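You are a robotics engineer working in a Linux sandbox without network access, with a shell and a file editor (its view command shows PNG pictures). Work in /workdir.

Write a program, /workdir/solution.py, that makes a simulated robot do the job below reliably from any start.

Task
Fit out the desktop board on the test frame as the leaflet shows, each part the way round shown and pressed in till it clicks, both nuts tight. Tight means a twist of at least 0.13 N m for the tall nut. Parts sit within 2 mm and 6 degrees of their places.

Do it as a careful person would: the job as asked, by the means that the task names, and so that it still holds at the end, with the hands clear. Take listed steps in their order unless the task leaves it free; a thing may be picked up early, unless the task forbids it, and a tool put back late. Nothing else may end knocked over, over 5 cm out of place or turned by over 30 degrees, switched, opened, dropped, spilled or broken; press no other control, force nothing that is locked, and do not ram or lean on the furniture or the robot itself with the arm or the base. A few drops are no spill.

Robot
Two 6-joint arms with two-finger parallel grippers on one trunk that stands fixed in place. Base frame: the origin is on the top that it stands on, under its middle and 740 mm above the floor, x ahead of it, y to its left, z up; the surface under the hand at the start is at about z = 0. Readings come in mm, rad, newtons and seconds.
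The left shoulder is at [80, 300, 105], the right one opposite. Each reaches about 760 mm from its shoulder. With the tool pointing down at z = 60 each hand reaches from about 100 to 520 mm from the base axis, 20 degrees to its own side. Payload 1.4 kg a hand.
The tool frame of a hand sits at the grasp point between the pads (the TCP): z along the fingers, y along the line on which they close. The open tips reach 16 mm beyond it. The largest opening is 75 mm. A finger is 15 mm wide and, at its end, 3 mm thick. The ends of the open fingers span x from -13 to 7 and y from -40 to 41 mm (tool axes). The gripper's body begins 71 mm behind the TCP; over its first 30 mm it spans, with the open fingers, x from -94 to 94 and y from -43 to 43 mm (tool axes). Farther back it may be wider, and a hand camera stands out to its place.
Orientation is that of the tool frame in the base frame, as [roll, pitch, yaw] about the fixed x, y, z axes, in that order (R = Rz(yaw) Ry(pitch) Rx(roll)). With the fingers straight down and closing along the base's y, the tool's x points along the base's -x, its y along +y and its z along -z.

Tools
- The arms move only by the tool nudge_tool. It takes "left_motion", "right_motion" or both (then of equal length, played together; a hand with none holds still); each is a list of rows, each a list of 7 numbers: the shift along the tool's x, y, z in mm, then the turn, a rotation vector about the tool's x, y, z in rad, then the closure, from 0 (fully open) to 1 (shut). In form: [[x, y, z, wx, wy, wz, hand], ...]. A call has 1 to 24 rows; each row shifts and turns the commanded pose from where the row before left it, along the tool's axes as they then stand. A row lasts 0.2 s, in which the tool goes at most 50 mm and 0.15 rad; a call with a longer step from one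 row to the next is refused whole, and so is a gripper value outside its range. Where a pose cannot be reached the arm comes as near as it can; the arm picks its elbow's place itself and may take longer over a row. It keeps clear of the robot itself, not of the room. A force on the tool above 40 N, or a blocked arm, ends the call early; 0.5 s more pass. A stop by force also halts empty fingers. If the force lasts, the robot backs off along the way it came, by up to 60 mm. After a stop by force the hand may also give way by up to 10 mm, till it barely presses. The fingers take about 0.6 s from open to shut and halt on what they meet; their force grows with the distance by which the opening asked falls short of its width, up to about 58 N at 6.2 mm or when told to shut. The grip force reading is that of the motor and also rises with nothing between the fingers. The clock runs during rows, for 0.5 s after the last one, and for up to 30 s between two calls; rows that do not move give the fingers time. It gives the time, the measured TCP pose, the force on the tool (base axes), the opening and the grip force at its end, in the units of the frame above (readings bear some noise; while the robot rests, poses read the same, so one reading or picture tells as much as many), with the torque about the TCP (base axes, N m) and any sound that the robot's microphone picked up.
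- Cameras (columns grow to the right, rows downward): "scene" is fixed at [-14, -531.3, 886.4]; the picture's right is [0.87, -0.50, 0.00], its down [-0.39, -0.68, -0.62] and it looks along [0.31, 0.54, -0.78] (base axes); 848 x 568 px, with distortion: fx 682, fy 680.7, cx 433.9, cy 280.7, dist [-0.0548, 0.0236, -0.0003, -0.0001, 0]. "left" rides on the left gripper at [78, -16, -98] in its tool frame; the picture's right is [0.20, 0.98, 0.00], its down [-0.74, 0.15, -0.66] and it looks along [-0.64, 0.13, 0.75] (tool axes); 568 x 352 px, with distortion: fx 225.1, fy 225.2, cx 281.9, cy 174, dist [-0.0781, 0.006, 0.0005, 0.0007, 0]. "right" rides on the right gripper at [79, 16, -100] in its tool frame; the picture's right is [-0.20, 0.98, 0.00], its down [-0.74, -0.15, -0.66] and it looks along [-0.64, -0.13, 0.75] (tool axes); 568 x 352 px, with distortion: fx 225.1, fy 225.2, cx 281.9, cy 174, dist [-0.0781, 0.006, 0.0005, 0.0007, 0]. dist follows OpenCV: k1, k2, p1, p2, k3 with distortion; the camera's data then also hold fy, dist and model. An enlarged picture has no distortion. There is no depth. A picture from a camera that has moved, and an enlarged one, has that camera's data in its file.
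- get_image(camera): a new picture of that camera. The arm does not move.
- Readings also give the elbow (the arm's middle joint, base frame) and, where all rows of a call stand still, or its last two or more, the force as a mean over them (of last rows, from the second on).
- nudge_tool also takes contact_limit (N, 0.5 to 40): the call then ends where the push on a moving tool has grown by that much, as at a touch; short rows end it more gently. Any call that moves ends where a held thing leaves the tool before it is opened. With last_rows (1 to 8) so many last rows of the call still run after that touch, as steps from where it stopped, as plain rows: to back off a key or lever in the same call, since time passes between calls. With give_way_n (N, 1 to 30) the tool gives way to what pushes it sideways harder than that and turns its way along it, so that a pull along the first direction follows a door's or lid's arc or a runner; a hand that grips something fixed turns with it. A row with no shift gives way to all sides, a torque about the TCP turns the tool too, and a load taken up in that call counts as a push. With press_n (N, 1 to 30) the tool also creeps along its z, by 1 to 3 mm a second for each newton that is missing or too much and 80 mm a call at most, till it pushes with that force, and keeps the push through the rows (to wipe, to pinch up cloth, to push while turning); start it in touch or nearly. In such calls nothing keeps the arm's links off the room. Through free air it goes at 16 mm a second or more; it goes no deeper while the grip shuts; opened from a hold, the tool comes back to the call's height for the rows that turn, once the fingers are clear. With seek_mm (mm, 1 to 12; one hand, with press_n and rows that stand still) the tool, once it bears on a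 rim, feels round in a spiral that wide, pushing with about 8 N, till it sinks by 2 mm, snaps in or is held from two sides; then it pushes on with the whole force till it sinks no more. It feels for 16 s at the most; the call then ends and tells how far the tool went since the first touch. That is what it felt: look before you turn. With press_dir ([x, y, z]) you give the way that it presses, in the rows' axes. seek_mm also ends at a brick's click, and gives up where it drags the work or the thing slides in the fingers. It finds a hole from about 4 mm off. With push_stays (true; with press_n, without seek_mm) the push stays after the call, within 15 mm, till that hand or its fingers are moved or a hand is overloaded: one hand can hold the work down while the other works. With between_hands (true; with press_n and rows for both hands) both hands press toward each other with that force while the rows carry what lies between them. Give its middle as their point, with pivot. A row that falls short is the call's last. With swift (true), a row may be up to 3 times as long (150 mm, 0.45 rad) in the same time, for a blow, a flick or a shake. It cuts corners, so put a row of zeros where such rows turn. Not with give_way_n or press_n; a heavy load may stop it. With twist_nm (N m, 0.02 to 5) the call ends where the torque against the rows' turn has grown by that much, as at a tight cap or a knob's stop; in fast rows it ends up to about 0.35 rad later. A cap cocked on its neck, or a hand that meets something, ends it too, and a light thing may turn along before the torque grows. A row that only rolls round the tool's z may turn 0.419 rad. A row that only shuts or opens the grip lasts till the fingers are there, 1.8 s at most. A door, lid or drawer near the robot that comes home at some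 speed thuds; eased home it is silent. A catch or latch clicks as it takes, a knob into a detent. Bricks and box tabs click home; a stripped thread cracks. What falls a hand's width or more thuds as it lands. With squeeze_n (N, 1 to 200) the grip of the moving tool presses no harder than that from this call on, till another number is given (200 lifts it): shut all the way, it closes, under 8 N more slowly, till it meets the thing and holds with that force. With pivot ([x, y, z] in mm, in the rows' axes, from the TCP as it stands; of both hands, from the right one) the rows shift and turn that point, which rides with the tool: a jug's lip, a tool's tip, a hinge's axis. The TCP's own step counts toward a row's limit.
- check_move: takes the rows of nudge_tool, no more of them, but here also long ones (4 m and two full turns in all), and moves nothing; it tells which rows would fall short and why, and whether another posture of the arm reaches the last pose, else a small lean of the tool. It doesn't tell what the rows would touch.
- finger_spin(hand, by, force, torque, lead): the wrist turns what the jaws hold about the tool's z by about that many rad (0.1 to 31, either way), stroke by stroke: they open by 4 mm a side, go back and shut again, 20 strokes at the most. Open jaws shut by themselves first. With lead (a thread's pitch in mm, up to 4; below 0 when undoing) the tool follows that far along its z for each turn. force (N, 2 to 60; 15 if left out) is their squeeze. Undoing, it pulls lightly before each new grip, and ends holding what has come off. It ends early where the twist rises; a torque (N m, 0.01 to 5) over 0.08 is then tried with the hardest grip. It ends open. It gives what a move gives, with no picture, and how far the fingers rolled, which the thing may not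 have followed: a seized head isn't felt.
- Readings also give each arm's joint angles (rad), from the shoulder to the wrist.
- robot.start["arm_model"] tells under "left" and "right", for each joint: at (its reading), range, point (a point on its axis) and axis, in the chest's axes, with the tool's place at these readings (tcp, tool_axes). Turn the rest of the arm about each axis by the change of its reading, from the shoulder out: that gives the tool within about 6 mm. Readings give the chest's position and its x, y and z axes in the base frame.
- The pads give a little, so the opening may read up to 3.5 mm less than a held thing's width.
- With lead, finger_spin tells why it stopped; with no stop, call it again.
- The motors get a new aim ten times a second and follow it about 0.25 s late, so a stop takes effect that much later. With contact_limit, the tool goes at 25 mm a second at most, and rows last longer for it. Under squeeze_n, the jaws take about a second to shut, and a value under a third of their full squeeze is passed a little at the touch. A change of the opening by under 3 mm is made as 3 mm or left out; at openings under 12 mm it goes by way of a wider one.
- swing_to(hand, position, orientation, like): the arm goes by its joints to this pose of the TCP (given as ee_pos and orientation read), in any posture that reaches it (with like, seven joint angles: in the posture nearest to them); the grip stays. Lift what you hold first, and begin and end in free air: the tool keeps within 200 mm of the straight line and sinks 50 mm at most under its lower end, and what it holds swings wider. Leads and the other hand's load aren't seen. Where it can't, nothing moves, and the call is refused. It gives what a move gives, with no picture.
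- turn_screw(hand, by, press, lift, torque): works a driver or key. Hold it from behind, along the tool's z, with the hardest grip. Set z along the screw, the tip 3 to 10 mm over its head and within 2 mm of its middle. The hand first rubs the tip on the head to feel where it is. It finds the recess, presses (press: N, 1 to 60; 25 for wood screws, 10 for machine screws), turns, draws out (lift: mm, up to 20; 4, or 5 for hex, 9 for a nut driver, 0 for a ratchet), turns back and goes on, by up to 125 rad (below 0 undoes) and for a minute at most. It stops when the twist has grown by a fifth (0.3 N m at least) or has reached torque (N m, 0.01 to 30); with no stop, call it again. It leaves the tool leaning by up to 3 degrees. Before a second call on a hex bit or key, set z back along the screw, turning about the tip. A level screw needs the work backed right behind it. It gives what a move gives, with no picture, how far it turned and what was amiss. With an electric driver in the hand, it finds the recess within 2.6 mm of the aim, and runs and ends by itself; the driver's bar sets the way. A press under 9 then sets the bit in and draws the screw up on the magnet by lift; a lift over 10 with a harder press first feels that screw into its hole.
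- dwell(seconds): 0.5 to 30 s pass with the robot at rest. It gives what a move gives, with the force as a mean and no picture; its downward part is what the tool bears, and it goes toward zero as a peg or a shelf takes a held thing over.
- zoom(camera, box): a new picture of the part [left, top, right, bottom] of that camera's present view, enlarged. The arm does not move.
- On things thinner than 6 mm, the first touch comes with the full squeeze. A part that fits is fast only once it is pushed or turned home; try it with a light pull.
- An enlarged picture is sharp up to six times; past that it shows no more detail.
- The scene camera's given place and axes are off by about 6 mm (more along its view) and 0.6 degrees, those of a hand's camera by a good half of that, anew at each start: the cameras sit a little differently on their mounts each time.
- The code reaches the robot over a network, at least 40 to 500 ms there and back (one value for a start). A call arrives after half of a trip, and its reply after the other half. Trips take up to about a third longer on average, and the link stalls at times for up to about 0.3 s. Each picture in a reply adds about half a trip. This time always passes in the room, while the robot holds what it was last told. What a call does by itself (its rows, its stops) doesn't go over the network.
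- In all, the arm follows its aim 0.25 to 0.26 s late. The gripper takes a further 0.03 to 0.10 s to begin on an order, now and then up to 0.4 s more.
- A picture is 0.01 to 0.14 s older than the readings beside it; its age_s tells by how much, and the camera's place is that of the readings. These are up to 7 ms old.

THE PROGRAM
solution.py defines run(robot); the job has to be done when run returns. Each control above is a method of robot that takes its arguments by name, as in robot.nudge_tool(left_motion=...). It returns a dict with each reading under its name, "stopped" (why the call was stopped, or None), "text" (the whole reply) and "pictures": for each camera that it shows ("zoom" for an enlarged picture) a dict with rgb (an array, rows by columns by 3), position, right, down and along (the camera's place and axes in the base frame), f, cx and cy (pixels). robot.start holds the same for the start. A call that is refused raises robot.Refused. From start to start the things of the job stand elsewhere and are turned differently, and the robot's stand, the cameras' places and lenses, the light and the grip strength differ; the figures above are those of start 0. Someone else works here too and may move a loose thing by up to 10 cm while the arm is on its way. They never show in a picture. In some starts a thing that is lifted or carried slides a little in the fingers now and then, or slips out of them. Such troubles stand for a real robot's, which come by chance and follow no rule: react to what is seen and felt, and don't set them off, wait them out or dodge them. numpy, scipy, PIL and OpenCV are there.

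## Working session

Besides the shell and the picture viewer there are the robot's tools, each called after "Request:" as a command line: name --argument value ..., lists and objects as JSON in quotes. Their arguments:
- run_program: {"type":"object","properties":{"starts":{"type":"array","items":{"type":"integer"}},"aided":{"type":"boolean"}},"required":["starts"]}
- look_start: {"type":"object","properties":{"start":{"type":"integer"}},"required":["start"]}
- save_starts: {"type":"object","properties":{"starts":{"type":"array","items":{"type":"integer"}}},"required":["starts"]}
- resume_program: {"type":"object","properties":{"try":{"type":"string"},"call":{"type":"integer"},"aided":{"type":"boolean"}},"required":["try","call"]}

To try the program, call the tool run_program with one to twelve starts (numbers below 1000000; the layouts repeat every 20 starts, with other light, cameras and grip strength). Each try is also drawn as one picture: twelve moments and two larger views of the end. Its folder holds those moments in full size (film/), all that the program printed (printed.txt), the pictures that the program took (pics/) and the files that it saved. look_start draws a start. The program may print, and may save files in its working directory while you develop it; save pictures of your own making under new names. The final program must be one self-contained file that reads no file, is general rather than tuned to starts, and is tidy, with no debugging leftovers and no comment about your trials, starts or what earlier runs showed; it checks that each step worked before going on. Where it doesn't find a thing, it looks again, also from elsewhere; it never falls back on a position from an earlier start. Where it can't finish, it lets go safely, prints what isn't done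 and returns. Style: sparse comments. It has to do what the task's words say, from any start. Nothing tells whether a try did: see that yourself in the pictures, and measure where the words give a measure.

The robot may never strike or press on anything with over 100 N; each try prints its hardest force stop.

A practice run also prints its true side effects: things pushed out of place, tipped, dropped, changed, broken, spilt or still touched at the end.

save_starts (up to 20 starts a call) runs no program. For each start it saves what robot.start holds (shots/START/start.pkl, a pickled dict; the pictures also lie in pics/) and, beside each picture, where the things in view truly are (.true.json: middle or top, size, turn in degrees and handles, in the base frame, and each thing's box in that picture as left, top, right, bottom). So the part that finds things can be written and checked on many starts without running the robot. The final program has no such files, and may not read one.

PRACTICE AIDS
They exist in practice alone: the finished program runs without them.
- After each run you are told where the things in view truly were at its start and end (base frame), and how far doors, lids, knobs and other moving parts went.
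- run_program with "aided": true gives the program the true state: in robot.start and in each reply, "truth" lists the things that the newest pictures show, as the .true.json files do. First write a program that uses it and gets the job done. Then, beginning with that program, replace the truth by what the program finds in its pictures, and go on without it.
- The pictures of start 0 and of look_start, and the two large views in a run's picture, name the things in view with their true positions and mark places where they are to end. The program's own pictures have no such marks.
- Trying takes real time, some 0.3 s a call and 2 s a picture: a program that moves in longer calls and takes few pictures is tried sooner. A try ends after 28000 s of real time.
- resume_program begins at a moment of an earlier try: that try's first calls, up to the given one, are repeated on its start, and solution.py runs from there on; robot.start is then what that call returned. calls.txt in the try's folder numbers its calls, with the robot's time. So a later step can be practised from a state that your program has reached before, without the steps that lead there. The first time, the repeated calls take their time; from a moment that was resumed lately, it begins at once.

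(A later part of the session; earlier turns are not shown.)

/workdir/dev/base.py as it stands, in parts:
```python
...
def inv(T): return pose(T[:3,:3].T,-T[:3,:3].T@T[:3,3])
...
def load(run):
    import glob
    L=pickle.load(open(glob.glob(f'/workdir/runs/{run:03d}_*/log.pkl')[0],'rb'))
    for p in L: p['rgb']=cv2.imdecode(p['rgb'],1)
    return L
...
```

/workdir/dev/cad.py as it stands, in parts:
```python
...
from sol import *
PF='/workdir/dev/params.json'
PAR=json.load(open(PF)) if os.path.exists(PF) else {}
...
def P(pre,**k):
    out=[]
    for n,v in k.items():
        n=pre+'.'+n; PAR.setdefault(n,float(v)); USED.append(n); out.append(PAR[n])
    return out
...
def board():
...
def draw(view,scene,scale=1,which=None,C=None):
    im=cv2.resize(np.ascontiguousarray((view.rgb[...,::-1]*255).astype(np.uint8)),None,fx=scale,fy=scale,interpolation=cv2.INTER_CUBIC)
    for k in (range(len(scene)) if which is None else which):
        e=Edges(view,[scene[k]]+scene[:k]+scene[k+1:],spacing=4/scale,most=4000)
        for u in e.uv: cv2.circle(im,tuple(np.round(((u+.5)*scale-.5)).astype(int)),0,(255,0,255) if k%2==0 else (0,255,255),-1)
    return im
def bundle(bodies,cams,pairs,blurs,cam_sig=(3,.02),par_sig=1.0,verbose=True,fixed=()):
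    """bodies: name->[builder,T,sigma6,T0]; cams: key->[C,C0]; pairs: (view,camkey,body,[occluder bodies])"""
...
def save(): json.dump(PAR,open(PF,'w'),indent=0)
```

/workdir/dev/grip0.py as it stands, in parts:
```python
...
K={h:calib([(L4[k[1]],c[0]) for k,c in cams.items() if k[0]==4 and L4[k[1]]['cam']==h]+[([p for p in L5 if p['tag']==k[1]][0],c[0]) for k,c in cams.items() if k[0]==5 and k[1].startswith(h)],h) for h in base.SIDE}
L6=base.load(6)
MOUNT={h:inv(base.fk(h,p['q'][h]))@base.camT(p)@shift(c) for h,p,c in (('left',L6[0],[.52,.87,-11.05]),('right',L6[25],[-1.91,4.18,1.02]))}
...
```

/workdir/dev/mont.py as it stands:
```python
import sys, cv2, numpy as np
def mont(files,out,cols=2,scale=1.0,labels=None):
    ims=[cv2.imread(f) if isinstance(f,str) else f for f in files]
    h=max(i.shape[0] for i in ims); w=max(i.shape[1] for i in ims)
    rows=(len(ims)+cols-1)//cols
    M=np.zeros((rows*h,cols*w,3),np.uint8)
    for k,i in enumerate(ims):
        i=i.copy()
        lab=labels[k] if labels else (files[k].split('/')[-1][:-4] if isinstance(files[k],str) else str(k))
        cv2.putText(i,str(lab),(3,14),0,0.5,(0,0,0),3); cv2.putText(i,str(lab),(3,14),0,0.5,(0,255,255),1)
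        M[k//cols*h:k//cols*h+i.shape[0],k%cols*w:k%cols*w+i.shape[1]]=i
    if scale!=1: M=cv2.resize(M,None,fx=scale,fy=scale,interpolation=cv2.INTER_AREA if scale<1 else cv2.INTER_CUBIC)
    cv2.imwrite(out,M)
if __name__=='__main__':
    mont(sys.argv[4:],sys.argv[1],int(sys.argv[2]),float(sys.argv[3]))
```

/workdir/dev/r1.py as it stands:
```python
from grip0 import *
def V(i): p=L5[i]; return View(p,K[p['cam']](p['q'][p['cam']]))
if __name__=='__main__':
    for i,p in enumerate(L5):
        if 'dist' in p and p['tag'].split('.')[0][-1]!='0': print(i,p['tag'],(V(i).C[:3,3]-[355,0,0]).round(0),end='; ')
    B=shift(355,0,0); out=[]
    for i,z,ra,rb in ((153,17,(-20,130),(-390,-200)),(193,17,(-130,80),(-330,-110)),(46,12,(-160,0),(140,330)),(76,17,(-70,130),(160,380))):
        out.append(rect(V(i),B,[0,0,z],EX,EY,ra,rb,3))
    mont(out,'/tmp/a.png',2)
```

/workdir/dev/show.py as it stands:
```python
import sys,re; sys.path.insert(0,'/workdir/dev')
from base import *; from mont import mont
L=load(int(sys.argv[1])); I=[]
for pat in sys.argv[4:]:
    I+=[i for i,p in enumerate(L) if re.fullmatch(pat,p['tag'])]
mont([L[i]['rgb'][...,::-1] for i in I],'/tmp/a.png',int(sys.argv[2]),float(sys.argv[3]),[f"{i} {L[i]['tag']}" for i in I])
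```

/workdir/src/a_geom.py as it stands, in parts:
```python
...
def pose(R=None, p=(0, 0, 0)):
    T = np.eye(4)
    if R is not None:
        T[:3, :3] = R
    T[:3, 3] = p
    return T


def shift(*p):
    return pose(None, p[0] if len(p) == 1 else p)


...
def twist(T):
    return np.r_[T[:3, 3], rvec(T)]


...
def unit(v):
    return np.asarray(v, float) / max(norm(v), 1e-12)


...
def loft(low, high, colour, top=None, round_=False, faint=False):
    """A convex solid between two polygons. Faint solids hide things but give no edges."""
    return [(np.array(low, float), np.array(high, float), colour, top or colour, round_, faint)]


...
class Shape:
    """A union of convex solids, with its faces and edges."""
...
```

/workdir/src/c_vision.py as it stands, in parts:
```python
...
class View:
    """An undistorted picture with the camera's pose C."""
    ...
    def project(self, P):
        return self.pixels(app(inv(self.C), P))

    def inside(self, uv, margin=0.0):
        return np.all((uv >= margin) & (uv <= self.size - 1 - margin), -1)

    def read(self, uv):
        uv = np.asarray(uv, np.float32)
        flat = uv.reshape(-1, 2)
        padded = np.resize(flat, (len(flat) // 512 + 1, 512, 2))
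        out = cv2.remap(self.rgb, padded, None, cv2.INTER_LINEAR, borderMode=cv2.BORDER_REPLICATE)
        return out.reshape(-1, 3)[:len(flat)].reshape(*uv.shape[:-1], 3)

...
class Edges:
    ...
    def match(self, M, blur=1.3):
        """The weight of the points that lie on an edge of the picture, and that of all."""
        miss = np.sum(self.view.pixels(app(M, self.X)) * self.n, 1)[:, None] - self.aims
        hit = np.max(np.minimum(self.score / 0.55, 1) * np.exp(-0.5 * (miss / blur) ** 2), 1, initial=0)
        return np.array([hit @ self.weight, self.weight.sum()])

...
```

View /tmp/a.png

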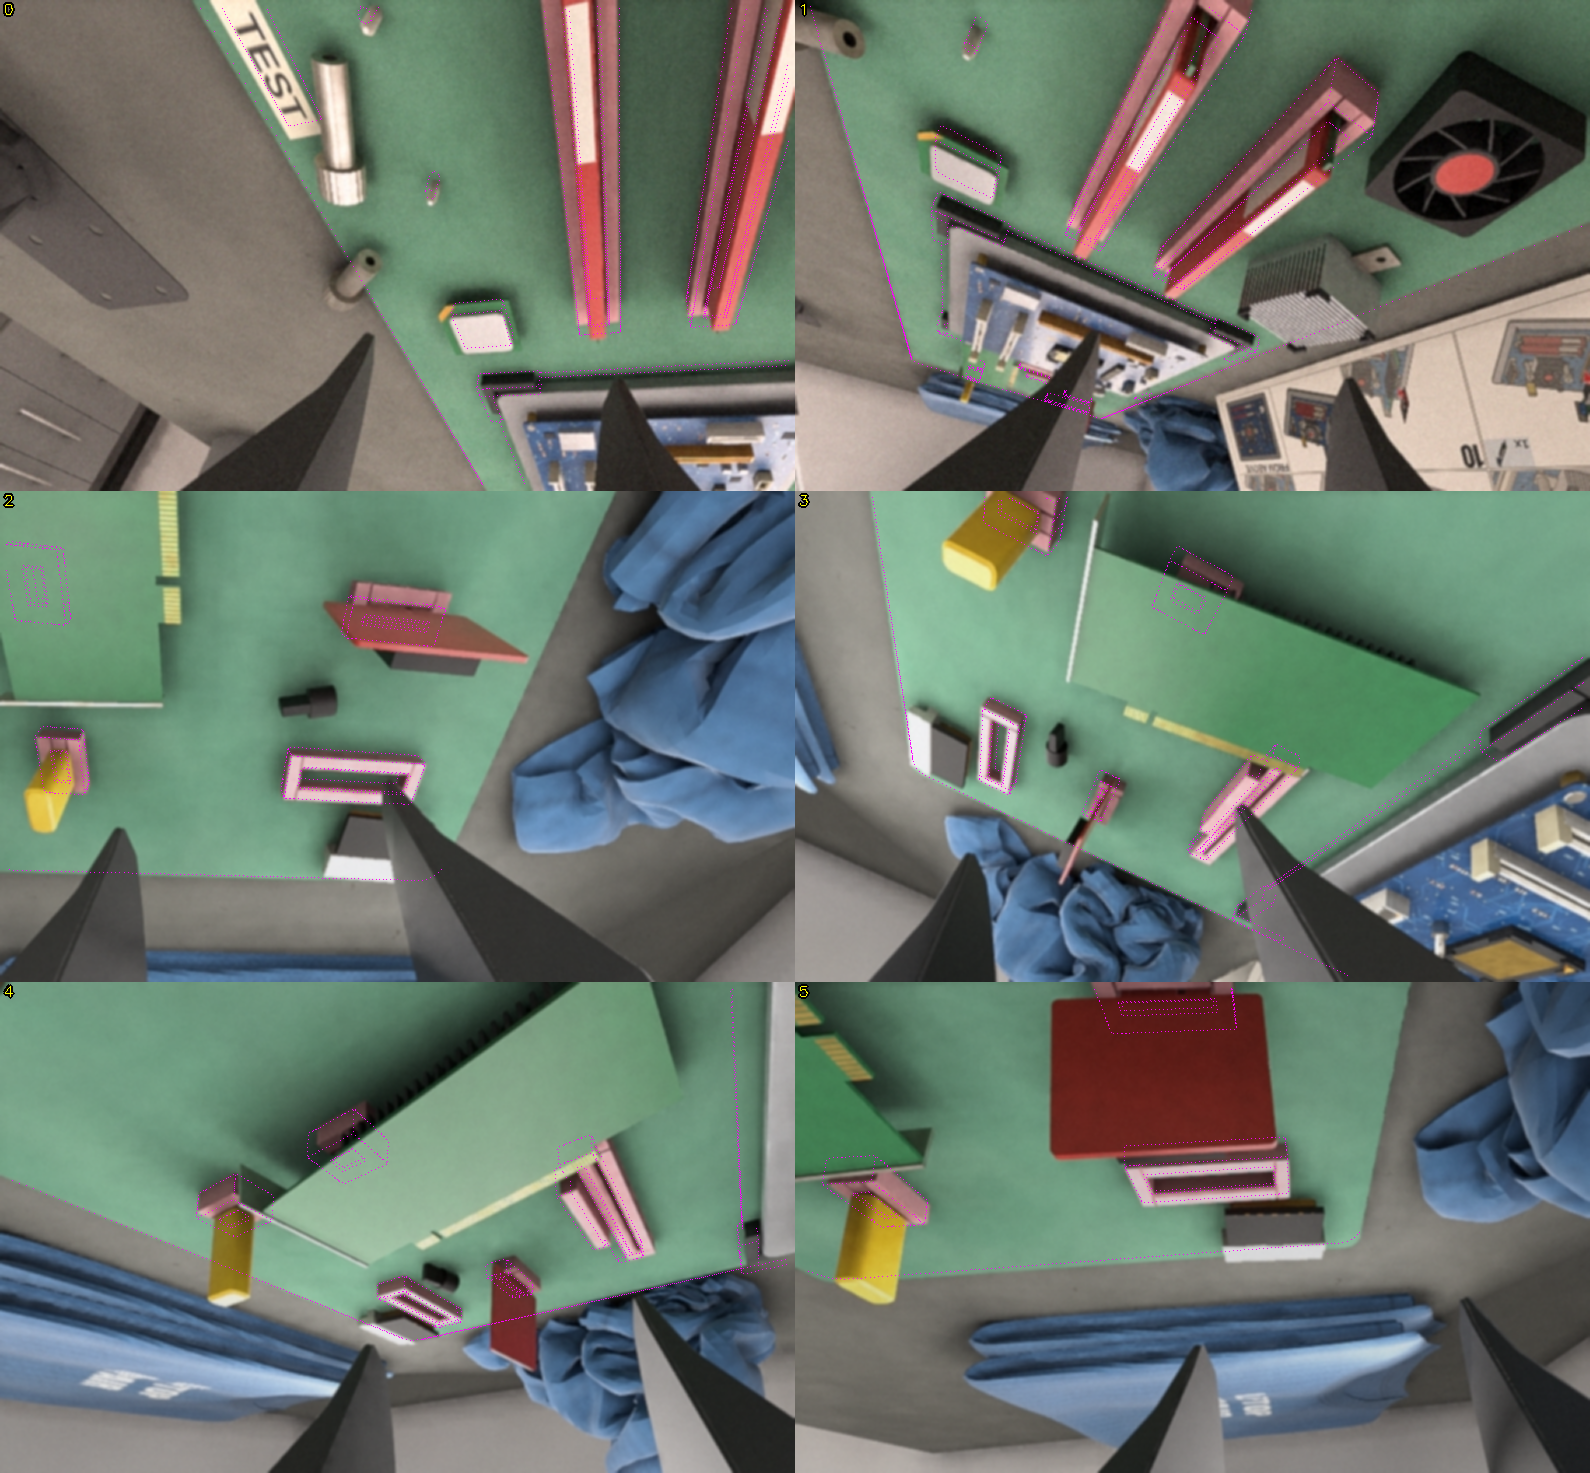

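```bash
cd /workdir; cat > dev/fit_parts.py <<'E'
from r1 import *
import sys
B=shift(355,0,29.6)
def ax(z,x,c,h):
    z=unit(z); y=unit(np.cross(z,x)); return pose(np.c_[np.cross(y,z),y,z],np.array(c)-z*h)
d=np.radians
P0={'cpu':(cpu,shift(260,175,16)),'cooler':(cooler,pose(rz(d(-15)),(437,224,8))),'n1':(nut,ax((-.4,-.9,.09),EZ,(234,278,15),22)),'n2':(nut,ax((-.75,-.6,-.26),EZ,(206,213,14),22)),
 'fan':(fan,pose(rz(d(13)),(417,329,8))),'m1':(memory,shift(370,250,8)),'m2':(memory,shift(320,250,8)),'gfx':(graphics,ax(-EX,-EY,(333,-208,23),0)),
 'test':(tester,pose(rx(d(4)),(415,-250,8))),'pow':(power,ax((-.087,1,0),EX,(439,-353,13.5),19)),'beep':(beeper,ax((.98,.2,0),(0,.7,.7),(387,-282,14),11.5)),'boot':(boot,shift(285,-315,8))}
if __name__=='__main__':
    if os.path.exists('dev/parts5.pkl') and 'new' not in sys.argv:
        Ts,cams=pickle.load(open('dev/parts5.pkl','rb'))
    else: Ts={k:v[1] for k,v in P0.items()}; cams={}
    bodies={k:[f,Ts[k],[3,3,3,.1,.1,.1] if k!='beep' else [3,3,3,.1,.1,.5],Ts[k]] for k,(f,T) in P0.items()}
    bodies['bench']=[bench,B,[1e-3]*3+[1e-5]*3,B]; SB=Shape(board())
    pairs=[]
    for i,p in enumerate(L5):
        t=p['tag'].split('.'); h=p['cam']
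        if t[0][-1]=='0' or 'dist' in p: continue
        key=t[0]+'.'+t[1]; v=V(i)
        cams.setdefault(key,[v.C,v.C.copy(),(.7,.003)]); v.C=cams[key][0]
        near=[k for k in P0 if v.inside(v.project(Ts[k][:3,3]),-150) and (Ts[k][1,3]>0)==(h=='left')]
        for k in near+['bench']: pairs.append((v,key,k,[o for o in near+['bench'] if o!=k]+[(SB,B)]))
    if 'draw' not in sys.argv:
        bundle(bodies,cams,pairs,eval(sys.argv[1]),par_sig=1.5,fixed=['mat.z0','Cpu.h','Nut.h','Fan.h','Mem.z1','Pow.bh','Beep.H','Boot.H','Test.H','Cool.c1','Gfx.z1','Gfx.l','Test.l'])
        save(); pickle.dump(({k:bodies[k][1] for k in P0},cams),open('dev/parts5.pkl','wb'))
    SH={k:Shape(b[0]()) for k,b in bodies.items()}; out=[]
    for i in eval(sys.argv[2]):
        v=V(i); v.C=cams['.'.join(L5[i]['tag'].split('.')[:2])][0]
        ks=[k for k in P0 if v.inside(v.project(bodies[k][1][:3,3]),-400)]+['bench']
        out.append(draw(v,[(SH[k],bodies[k][1]) for k in ks],1))
    mont(out,'/tmp/a.png',3)
E
rm -f /tmp/a.png; time python3 dev/fit_parts.py '[2,1.5,1.5,1,1,.7,.5]' '[71,54,101,82,164,165,166,219,200,98,153,88]' new
```

```text
left off [ 0.    0.25  0.5   1.45 -0.22  3.07] cam [  0.52   0.87 -11.05] base [ 8.08  5.56 -3.59] [ 0.61 -0.44 -0.12] rms [0.44 0.45 0.61 0.08 0.21 0.11]
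right off [-0.27 -0.4   0.06  1.27 -0.35 -0.35] cam [-1.91  4.18  1.02] base [ 3.94 -1.26 -5.02] [-0.55  0.12  0.1 ] rms [0.29 0.44 0.43 0.13 0.15 0.09]
2 0.275; 1.5 0.493; 1.5 0.605; 1 0.653; 1 0.704; 0.7 0.713; 0.5 0.738; 
Cpu: s=38.62 t=1.07 cut=5.88 o=10.76 lid=27.45 r=3.23 
Boot: px=4.15? py=12.22? h=11.23 sx=9.09 sy=18.31? r=3.50? 
Mem: t=1.33 l=133.07 h=31.05 w=6.61 L=125.97 z0=7.30? y0=17.90 y1=56.14 lw=5.53 s0=13.19 s1=27.13 sy0=17.86 sy1=56.11 
Cool: sx=53.88 sy=53.91 h=30.25 tw=16.26 tl=47.08 t0=3.15 t1=3.29 hole=4.90 o=26.91 ct=1.57 cl=8.60 c0=30.27 
Test: t=1.75 h=7.42 x0=-30.62 x1=25.21 dx0=-16.69? dx1=11.10? dz0=34.30 dz1=53.72 dy=7.22 cx0=-12.67? cx1=7.42? cz0=8.06 cz1=28.18 cy=2.27 
Pow: px=50.86 py=8.08 ph=9.28 cx=52.27 cy=10.81 ch=15.01 bx=46.19 b1=5.20 b0=1.15 ox=38.26? oy=5.00 o0=15.28? o1=36.62 
Nut: d=11.02 D=17.89 a=31.93 hole=4.65 
mat: x=-10.20 sx=279.58 sy=761.42? r=7.50? z=-21.41 
frame: sx=214.62? sy=240.11? z=-17.17 
corner: x=107.56 y=126.25 t=11.46? l=32.96 z=-12.77 
hm1: x=15.08 y=250.81 sx=19.44 sy=145.69 ix=8.09 iy=133.89 z=-8.34 
hm2: x=-34.97 y=250.78 sx=19.42 sy=145.61 ix=8.41 iy=133.93 z=-8.30 
hg: x=19.32 y=-179.22 sx=94.69? sy=9.18 ix=82.88? iy=1.09 z=-10.88 
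ht: x=59.81 y=-248.83 sx=36.87 sy=8.56 ix=26.16? iy=-0.27? z=-18.74 
hp: x=59.76 y=-315.76 sx=63.68 sy=21.58 ix=51.41 iy=9.17 z=-12.96 
hb: x=-70.48 y=-315.70 sx=17.35 sy=24.69 ix=5.65? iy=11.88? z=-12.48 
hz: x=-70.35 y=-245.58 sx=16.59? sy=22.55 ix=14.47? iy=8.98? z=-4.47 
hr: x=10.07 y=-187.39 sx=50.09 sy=7.26 z=-8.30 
hc: x=-95.02 y=175.67? s=24.24? z=-13.59? 
peg: x=-95.02 y1=250.68 y2=305.79 d=3.05 z=-9.42 
label: x=-137.17 y=317.72? sx=14.14 sy=82.05? 
Gfx: t=1.11 h=7.77 g=5.34 x0=-72.28 x1=73.04 H=59.98 sx0=-56.89? sx1=22.41 sz0=16.00? sz1=57.45 sy=10.26 y0=-15.36 y1=1.64 z0=7.73 w=1.26 
Beep: sx=4.92 sy=6.68 h=12.31 d=12.09 
Fan: s=50.01 r=3.18 D=46.80 d=18.72 
real	0m28.266s
user	0m50.351s
sys	0m0.665s
```

View /tmp/a.png

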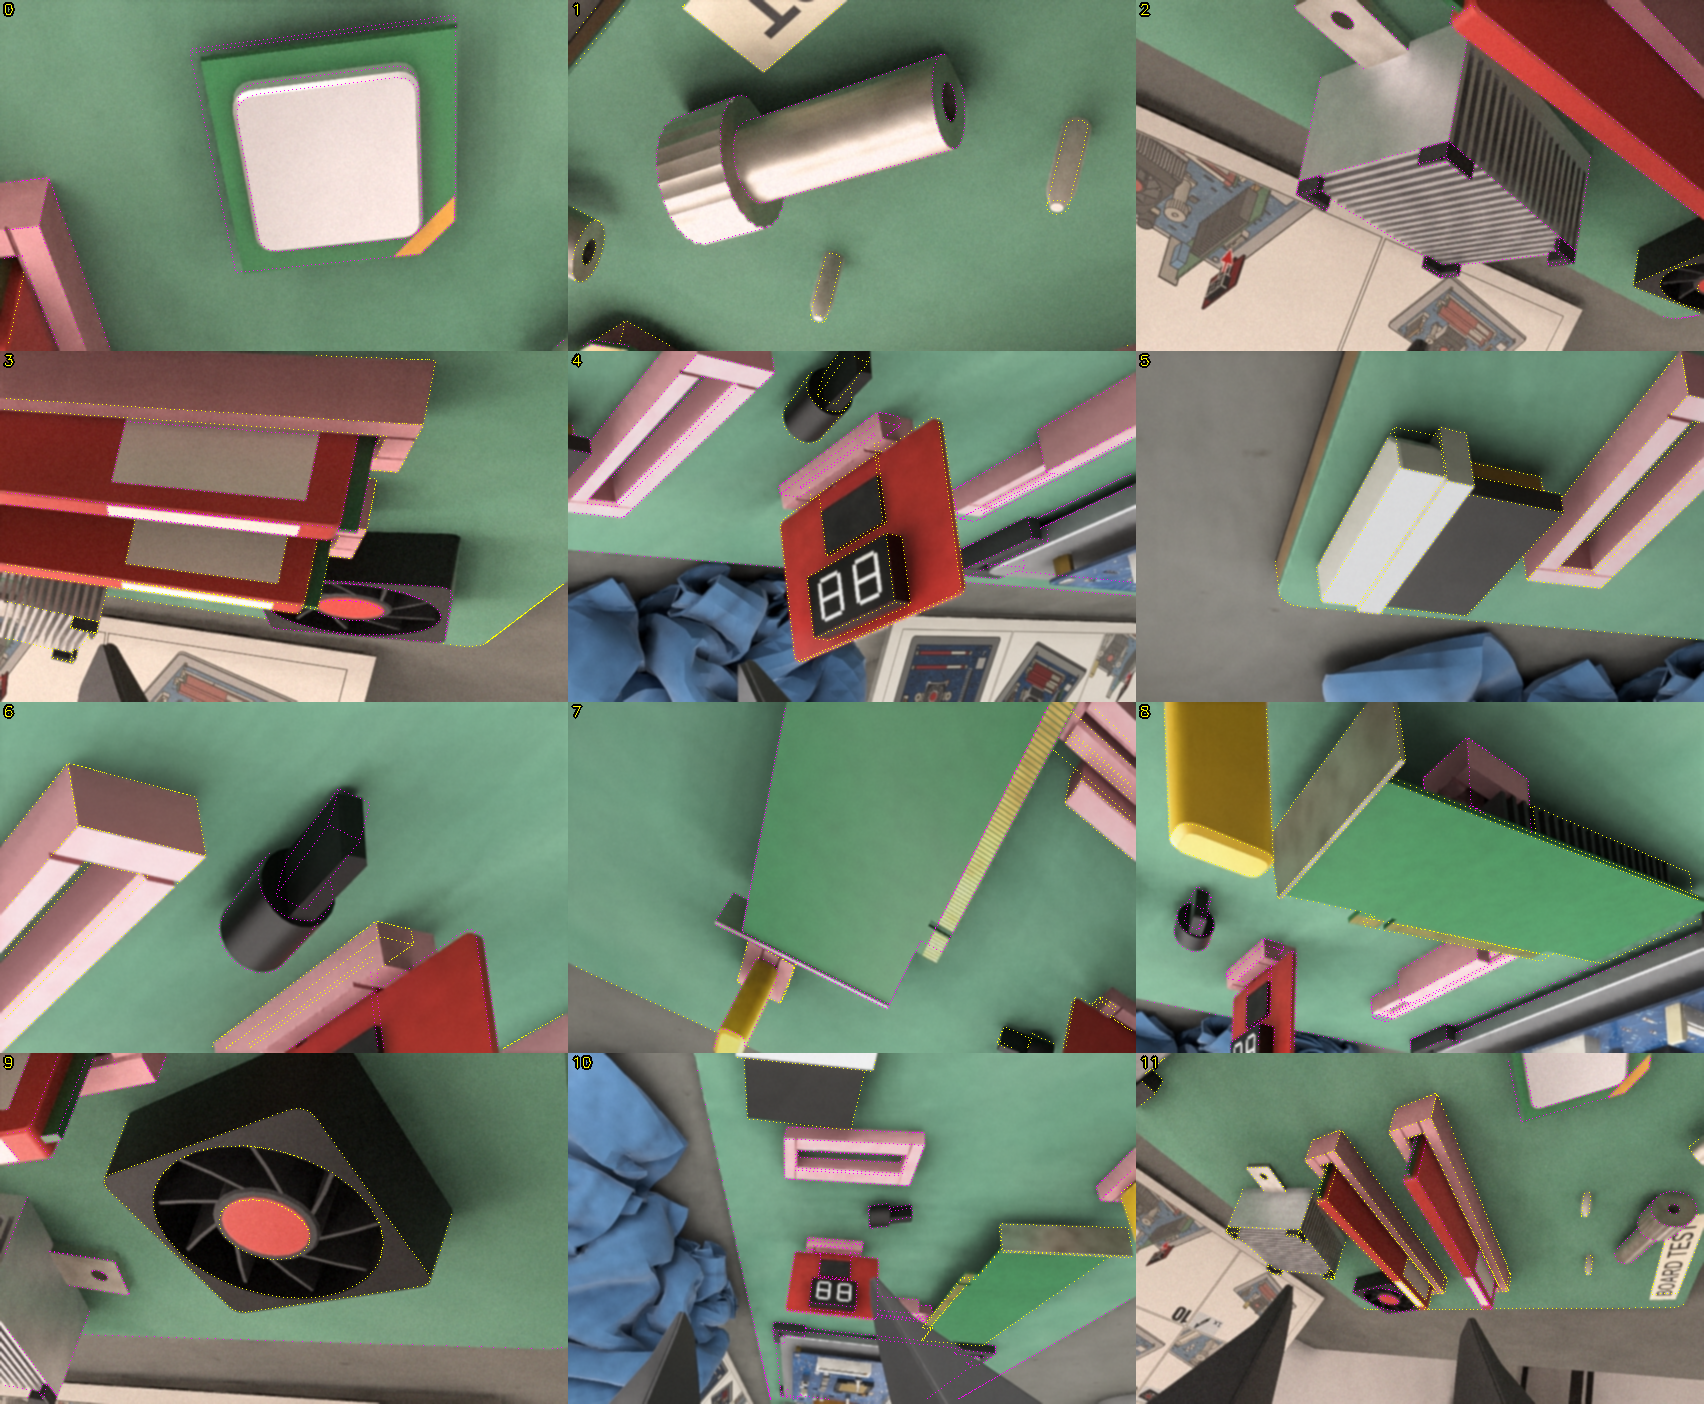

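```bash
cd /workdir; python3 -c "
import sys; sys.path.insert(0,'dev')
import base
L=base.load(6)
print(' '.join(f'{i}:{p[\"tag\"]}' for i,p in enumerate(L) if p['tag'][-1]!='s'))
"; rm -f /tmp/a.png; python3 dev/show.py 6 3 0.85 'ownleft(0|1|0.5z|0.75z|1z)' 'left[0-3]\.0z' 
```

```text
0:ownleft0 1:ownleft0z 2:ownleft1 3:ownleft1z 4:ownleft0.75z 5:ownleft0.5z 6:ownleft0.25z 7:left0.0 8:left0.0z 10:left0.1 11:left0.1z 13:left1.0 14:left1.0z 16:left2.0 17:left2.0z 19:left2.1 20:left2.1z 22:left3.0 23:left3.0z 25:ownright0 26:ownright0z 27:ownright1 28:ownright1z 29:ownright0.75z 30:ownright0.5z 31:ownright0.25z 32:right0.0 33:right0.0z 35:right0.1 36:right0.1z 38:right1.0 39:right1.0z 41:right2.0 42:right2.0z 44:right2.1 45:right2.1z 47:right3.0 48:right3.0z
```

View /tmp/a.png

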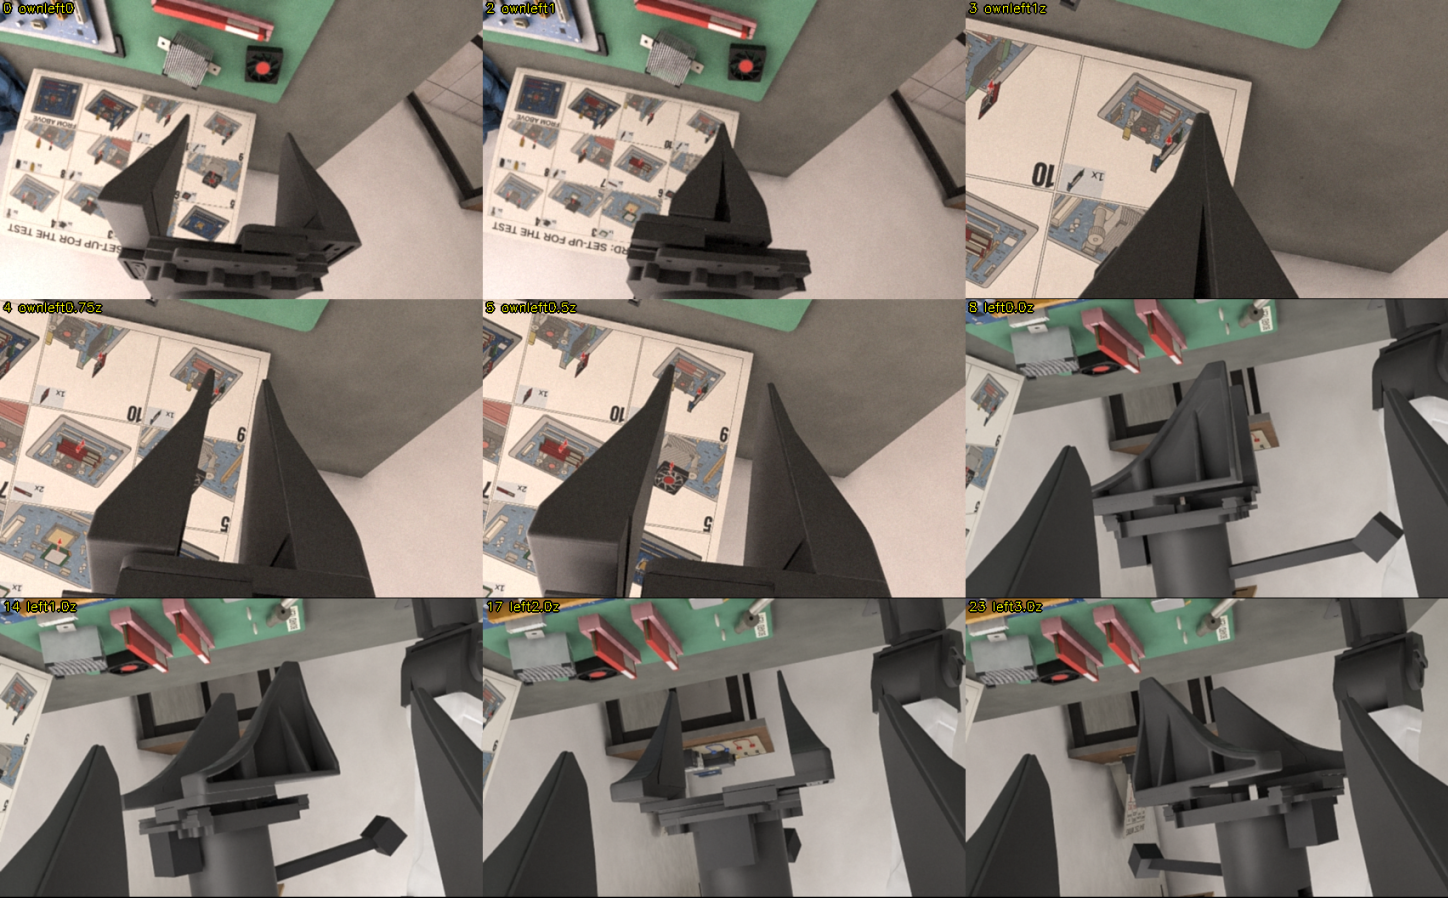

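```bash
cd /workdir; cat >> dev/cad2.py <<'E'
LEV=[16,13,6,-3,-13,-26,-42,-52]
def finger(op):
    G=[(5.5,-3,0,1.8),(6.3,-7,0,2.7),(6.5,-14,0,4),(6.5,-23,0,5.7),(6.5,-31,0.2,9),(6.5,-44,.7,16.5),(6.5,-70,1.3,26),(6.5,-95,1.5,26)]
    R=[P(f'F{k}',**dict(zip('xf xb yi yo'.split(),g))) for k,g in enumerate(G)]; S=[]
    for s in(-1,1):
        Q=[[(x,s*(op/2+y),z) for x,y in((a,c),(b,c),(b,d),(a,d))] for (a,b,c,d),z in zip(R,LEV)]
        for a,b in zip(Q,Q[1:]): S+=loft(a,b,BLACK)
    return S
E
cat > dev/fit_finger.py <<'E'
from grip0 import *
bodies={};cams={};pairs=[];I=np.eye(4);F={}
for i,p in enumerate(L6):
    t=p['tag']
    if t[-1]!='z': continue
    c=p['cam']
    if t.startswith('own'): h=c; key=c; C=MOUNT[c]; sig=(3,.004)
    else:
        h='left' if c=='right' else 'right'; key=t[:-3]; C=inv(K[h](p['q'][h])@inv(MOUNT[h]))@K[c](p['q'][c]); sig=(3,.006)
    op=round(max(p['open'][h],0),1)
    if op<5 and h==c: continue
    b=f'o{op}'; F.setdefault(b,lambda op=op:finger(op)); bodies.setdefault(b,[F[b],I,[1e-3]*3+[1e-5]*3,I]); cams.setdefault(key,[C,C.copy(),sig]); pairs.append((View(p,C),key,b,[]))
print(list(bodies))
bundle(bodies,cams,pairs,[3,3,2,2,1.5,1.5,1,1,.7,.5,.5,.3,.3,.2],par_sig=1.5,fixed=['F0.yi','F1.yi','F2.yi','F2.xf']); save()
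for k,c in cams.items(): print(k,twist(inv(c[1])@c[0])[:3].round(1),np.degrees(twist(inv(c[1])@c[0])[3:]).round(2),c[0][:3,3].round(1))
mont([draw(pairs[k][0],[(Shape(bodies[pairs[k][2]][0]()),I)],1) for k in (0,2,4,7,10,12)],'/tmp/a.png',3)
E
rm -f /tmp/a.png; time python3 dev/fit_finger.py
```

```text
left off [ 0.    0.25  0.5   1.45 -0.22  3.07] cam [  0.52   0.87 -11.05] base [ 8.08  5.56 -3.59] [ 0.61 -0.44 -0.12] rms [0.44 0.45 0.61 0.08 0.21 0.11]
right off [-0.27 -0.4   0.06  1.27 -0.35 -0.35] cam [-1.91  4.18  1.02] base [ 3.94 -1.26 -5.02] [-0.55  0.12  0.1 ] rms [0.29 0.44 0.43 0.13 0.15 0.09]
['o74.9', 'o19.1', 'o37.0', 'o56.1', 'o0.0', 'o74.6', 'o74.2']
3 0.33; 3 0.425; 2 0.456; 2 0.494; 1.5 0.508; 1.5 0.554; 1 0.568; 1 0.619; 0.7 0.628; 0.5 0.654; 0.5 0.663; 0.3 0.665; 0.3 0.673; 0.2 0.672; 
F0: xf=5.58? xb=-5.28? yo=3.33? 
F1: xf=7.85? xb=-8.04? yo=2.07 
F2: xb=-14.50? yo=4.25 
F3: xf=6.57? xb=-22.27? yi=0.23 yo=5.70 
F4: xf=6.42? xb=-31.69? yi=0.91 yo=7.89 
F5: xf=6.24? xb=-43.06? yi=1.68 yo=13.50 
F6: xf=6.38? xb=-64.70? yi=2.73 yo=20.03 
F7: xf=4.96? xb=-94.96? yi=4.42 yo=25.04 
left [-0.1 -0.7  0.7] [ 0.19 -0.2  -0.51] [  84.1  -16.1 -105.1]
left0 [ -1.5 -11.7  15.3] [-1.41  0.21 -0.15] [  50.8 -374.5  -64.8]
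left1 [ 4.7 -5.1 14.5] [-0.06 -0.37  0.13] [-227.6 -301.1  -71. ]
left2 [2.8 2.5 7.5] [ 0.88 -0.34  0.63] [-383.9  -53.1  -85.8]
left3 [-3.3 -8.7 11. ] [-0.8   0.37  0.76] [-242.9  301.5  -76.8]
right [-0.9 -1.7  1.3] [0.1  0.45 0.  ] [ 75.8  12.3 -99.4]
right0 [  1.4 -13.9  20.8] [-1.09 -0.39 -0.16] [ 42.2 379.5 -53.4]
right1 [ 0.6 -2.4 -2.2] [-0.2  -0.27 -0.61] [-257.1  313.6  -63.1]
right2 [ 1.5  0.2 -1.4] [ 0.14 -0.51  0.18] [-401.3   41.8  -68.8]
right3 [ 2.4 -8.5 19.7] [-0.3  -0.22 -0.11] [-232.1 -306.9  -63.1]
real	0m6.620s
user	0m9.403s
sys	0m0.288s
```

View /tmp/a.png

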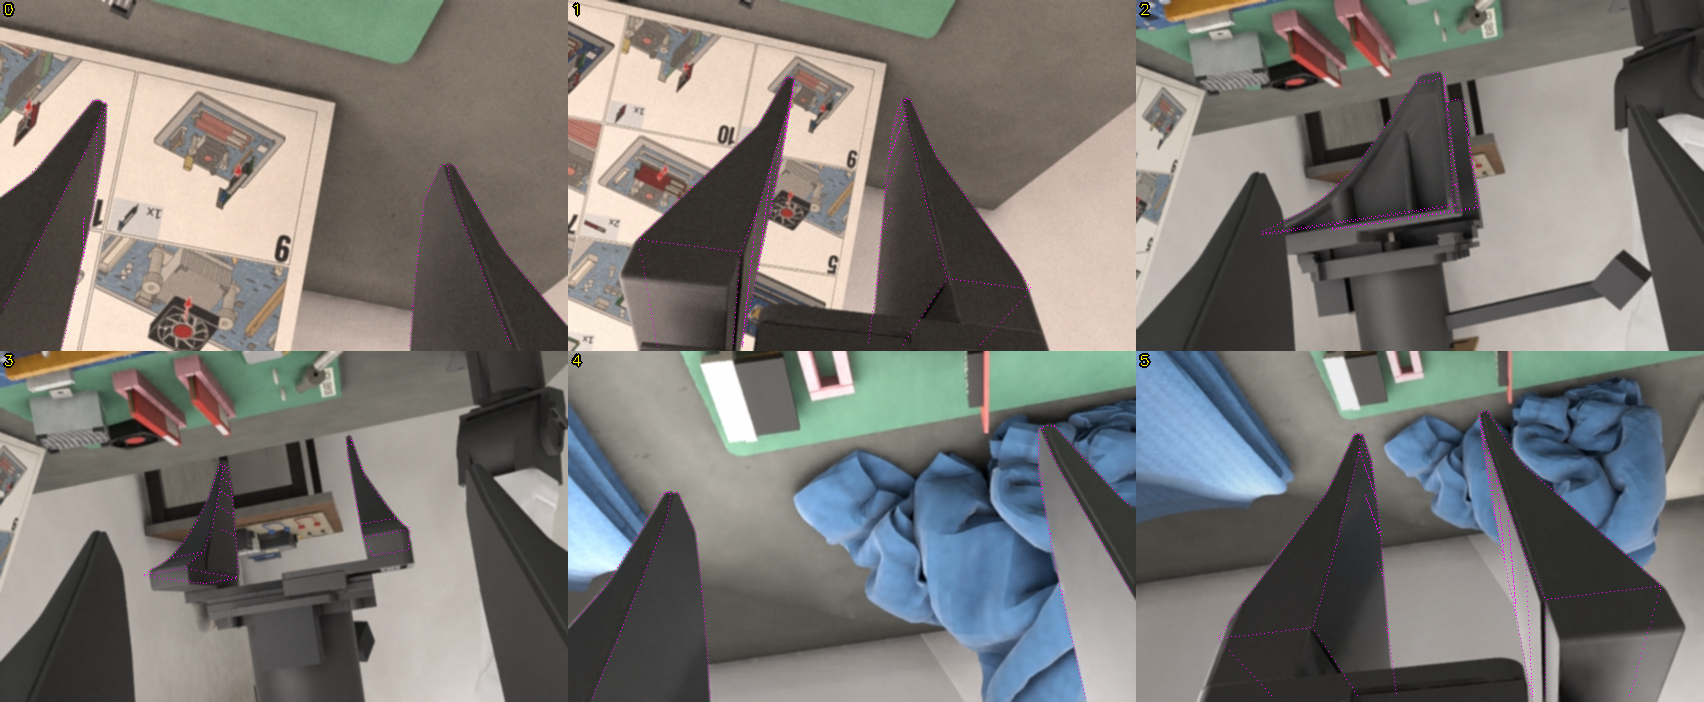

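```bash
cd /workdir; python3 - <<'E'
import json,re
P=json.load(open('dev/params.json')); P={k:v for k,v in P.items() if not re.match(r'F\d',k)}; json.dump(P,open('dev/params.json','w'),indent=0)
s=open('dev/cad2.py').read()
s=s[:s.index('LEV=')]+'''LEV=[16,8,-2,-14,-28,-42,-58]
def finger(op):
    G=[(5.8,-5,0,1.8),(6.5,-12.5,0,3.7),(6.5,-21.5,0.2,5.5),(6.5,-32,.9,8.3),(6.5,-46,1.7,14.3),(6.5,-68,2.7,21),(6.5,-95,3,25)]
    R=[P(f'F{k}',**dict(zip('xf xb yi yo'.split(),g))) for k,g in enumerate(G)]; S=[]
    for s in(-1,1):
        Q=[[(x,s*(op/2+y),z) for x,y in((a,c),(b,c),(b,d),(a,d))] for (a,b,c,d),z in zip(R,LEV)]
        for k,(a,b) in enumerate(zip(Q,Q[1:])): S+=loft(a,b,BLACK,faint=k>=5)
    return S
'''
open('dev/cad2.py','w').write(s)
s=open('dev/fit_finger.py').read()
s=s.replace("sig=(3,.006)","sig=(.7,.004)").replace("['F0.yi','F1.yi','F2.yi','F2.xf']","['F0.yi','F1.yi','F1.xf','F2.xf','F3.xf','F4.xf','F5.xf','F6.xf','F6.xb','F6.yi','F6.yo']").replace("[3,3,2,2,1.5,1.5,1,1,.7,.5,.5,.3,.3,.2]","[2,2,1.5,1.5,1,1,.7,.5,.5,.3,.3,.3,.2,.2,.2,.15,.15]").replace("par_sig=1.5","par_sig=.8")
open('dev/fit_finger.py','w').write(s)
E
rm -f /tmp/a.png; python3 dev/fit_finger.py | tail -n +4
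```

```text
2 0.428; 2 0.643; 1.5 0.614; 1.5 0.645; 1 0.644; 1 0.701; 0.7 0.709; 0.5 0.745; 0.5 0.773; 0.3 0.777; 0.3 0.792; 0.3 0.792; 0.2 0.792; 0.2 0.793; 0.2 0.793; 0.15 0.793; 0.15 0.794; 
F0: xf=6.02 xb=-4.63? yo=2.59 
F1: xb=-12.22? yo=3.88 
F2: xb=-20.81? yi=0.12 yo=5.56 
F3: xb=-31.88? yi=0.95 yo=8.14 
F4: xb=-44.07? yi=1.71 yo=14.13 
F5: xb=-62.73? yi=2.84 yo=19.90 
left [ 0.  -0.8  0.4] [ 0.07 -0.23 -0.49] [  84.4  -16.1 -105.2]
left0 [-0.5  0.3  0.1] [-0.3   0.05 -0.09] [  52.7 -389.7  -76.8]
left1 [ 0.5  0.1 -0. ] [-0.03  0.15  0.36] [-239.8 -310.3  -75.7]
left2 [-0.3  0.2  0.8] [0.07 0.21 0.07] [-391.1  -51.7  -83.2]
left3 [ 0.4 -0.4  0. ] [-0.18 -0.08  0.44] [-252.   307.9  -85.8]
right [-1.  -1.9  1. ] [-0.08  0.48  0.01] [ 76.2  12.3 -99.5]
right0 [-0.3 -0.1  0.1] [ 0.09 -0.08  0.03] [ 44.4 400.3 -67.2]
right1 [-0.4 -0.2 -0.1] [ 0.11 -0.23 -0.03] [-255.5  312.2  -65.6]
right2 [-0.  -0.1  0.6] [ 0.13 -0.28  0.06] [-399.1   43.   -68.8]
right3 [-0.7 -0.8  0.2] [-0.08  0.09 -0.21] [-245.9 -320.7  -71.4]
```

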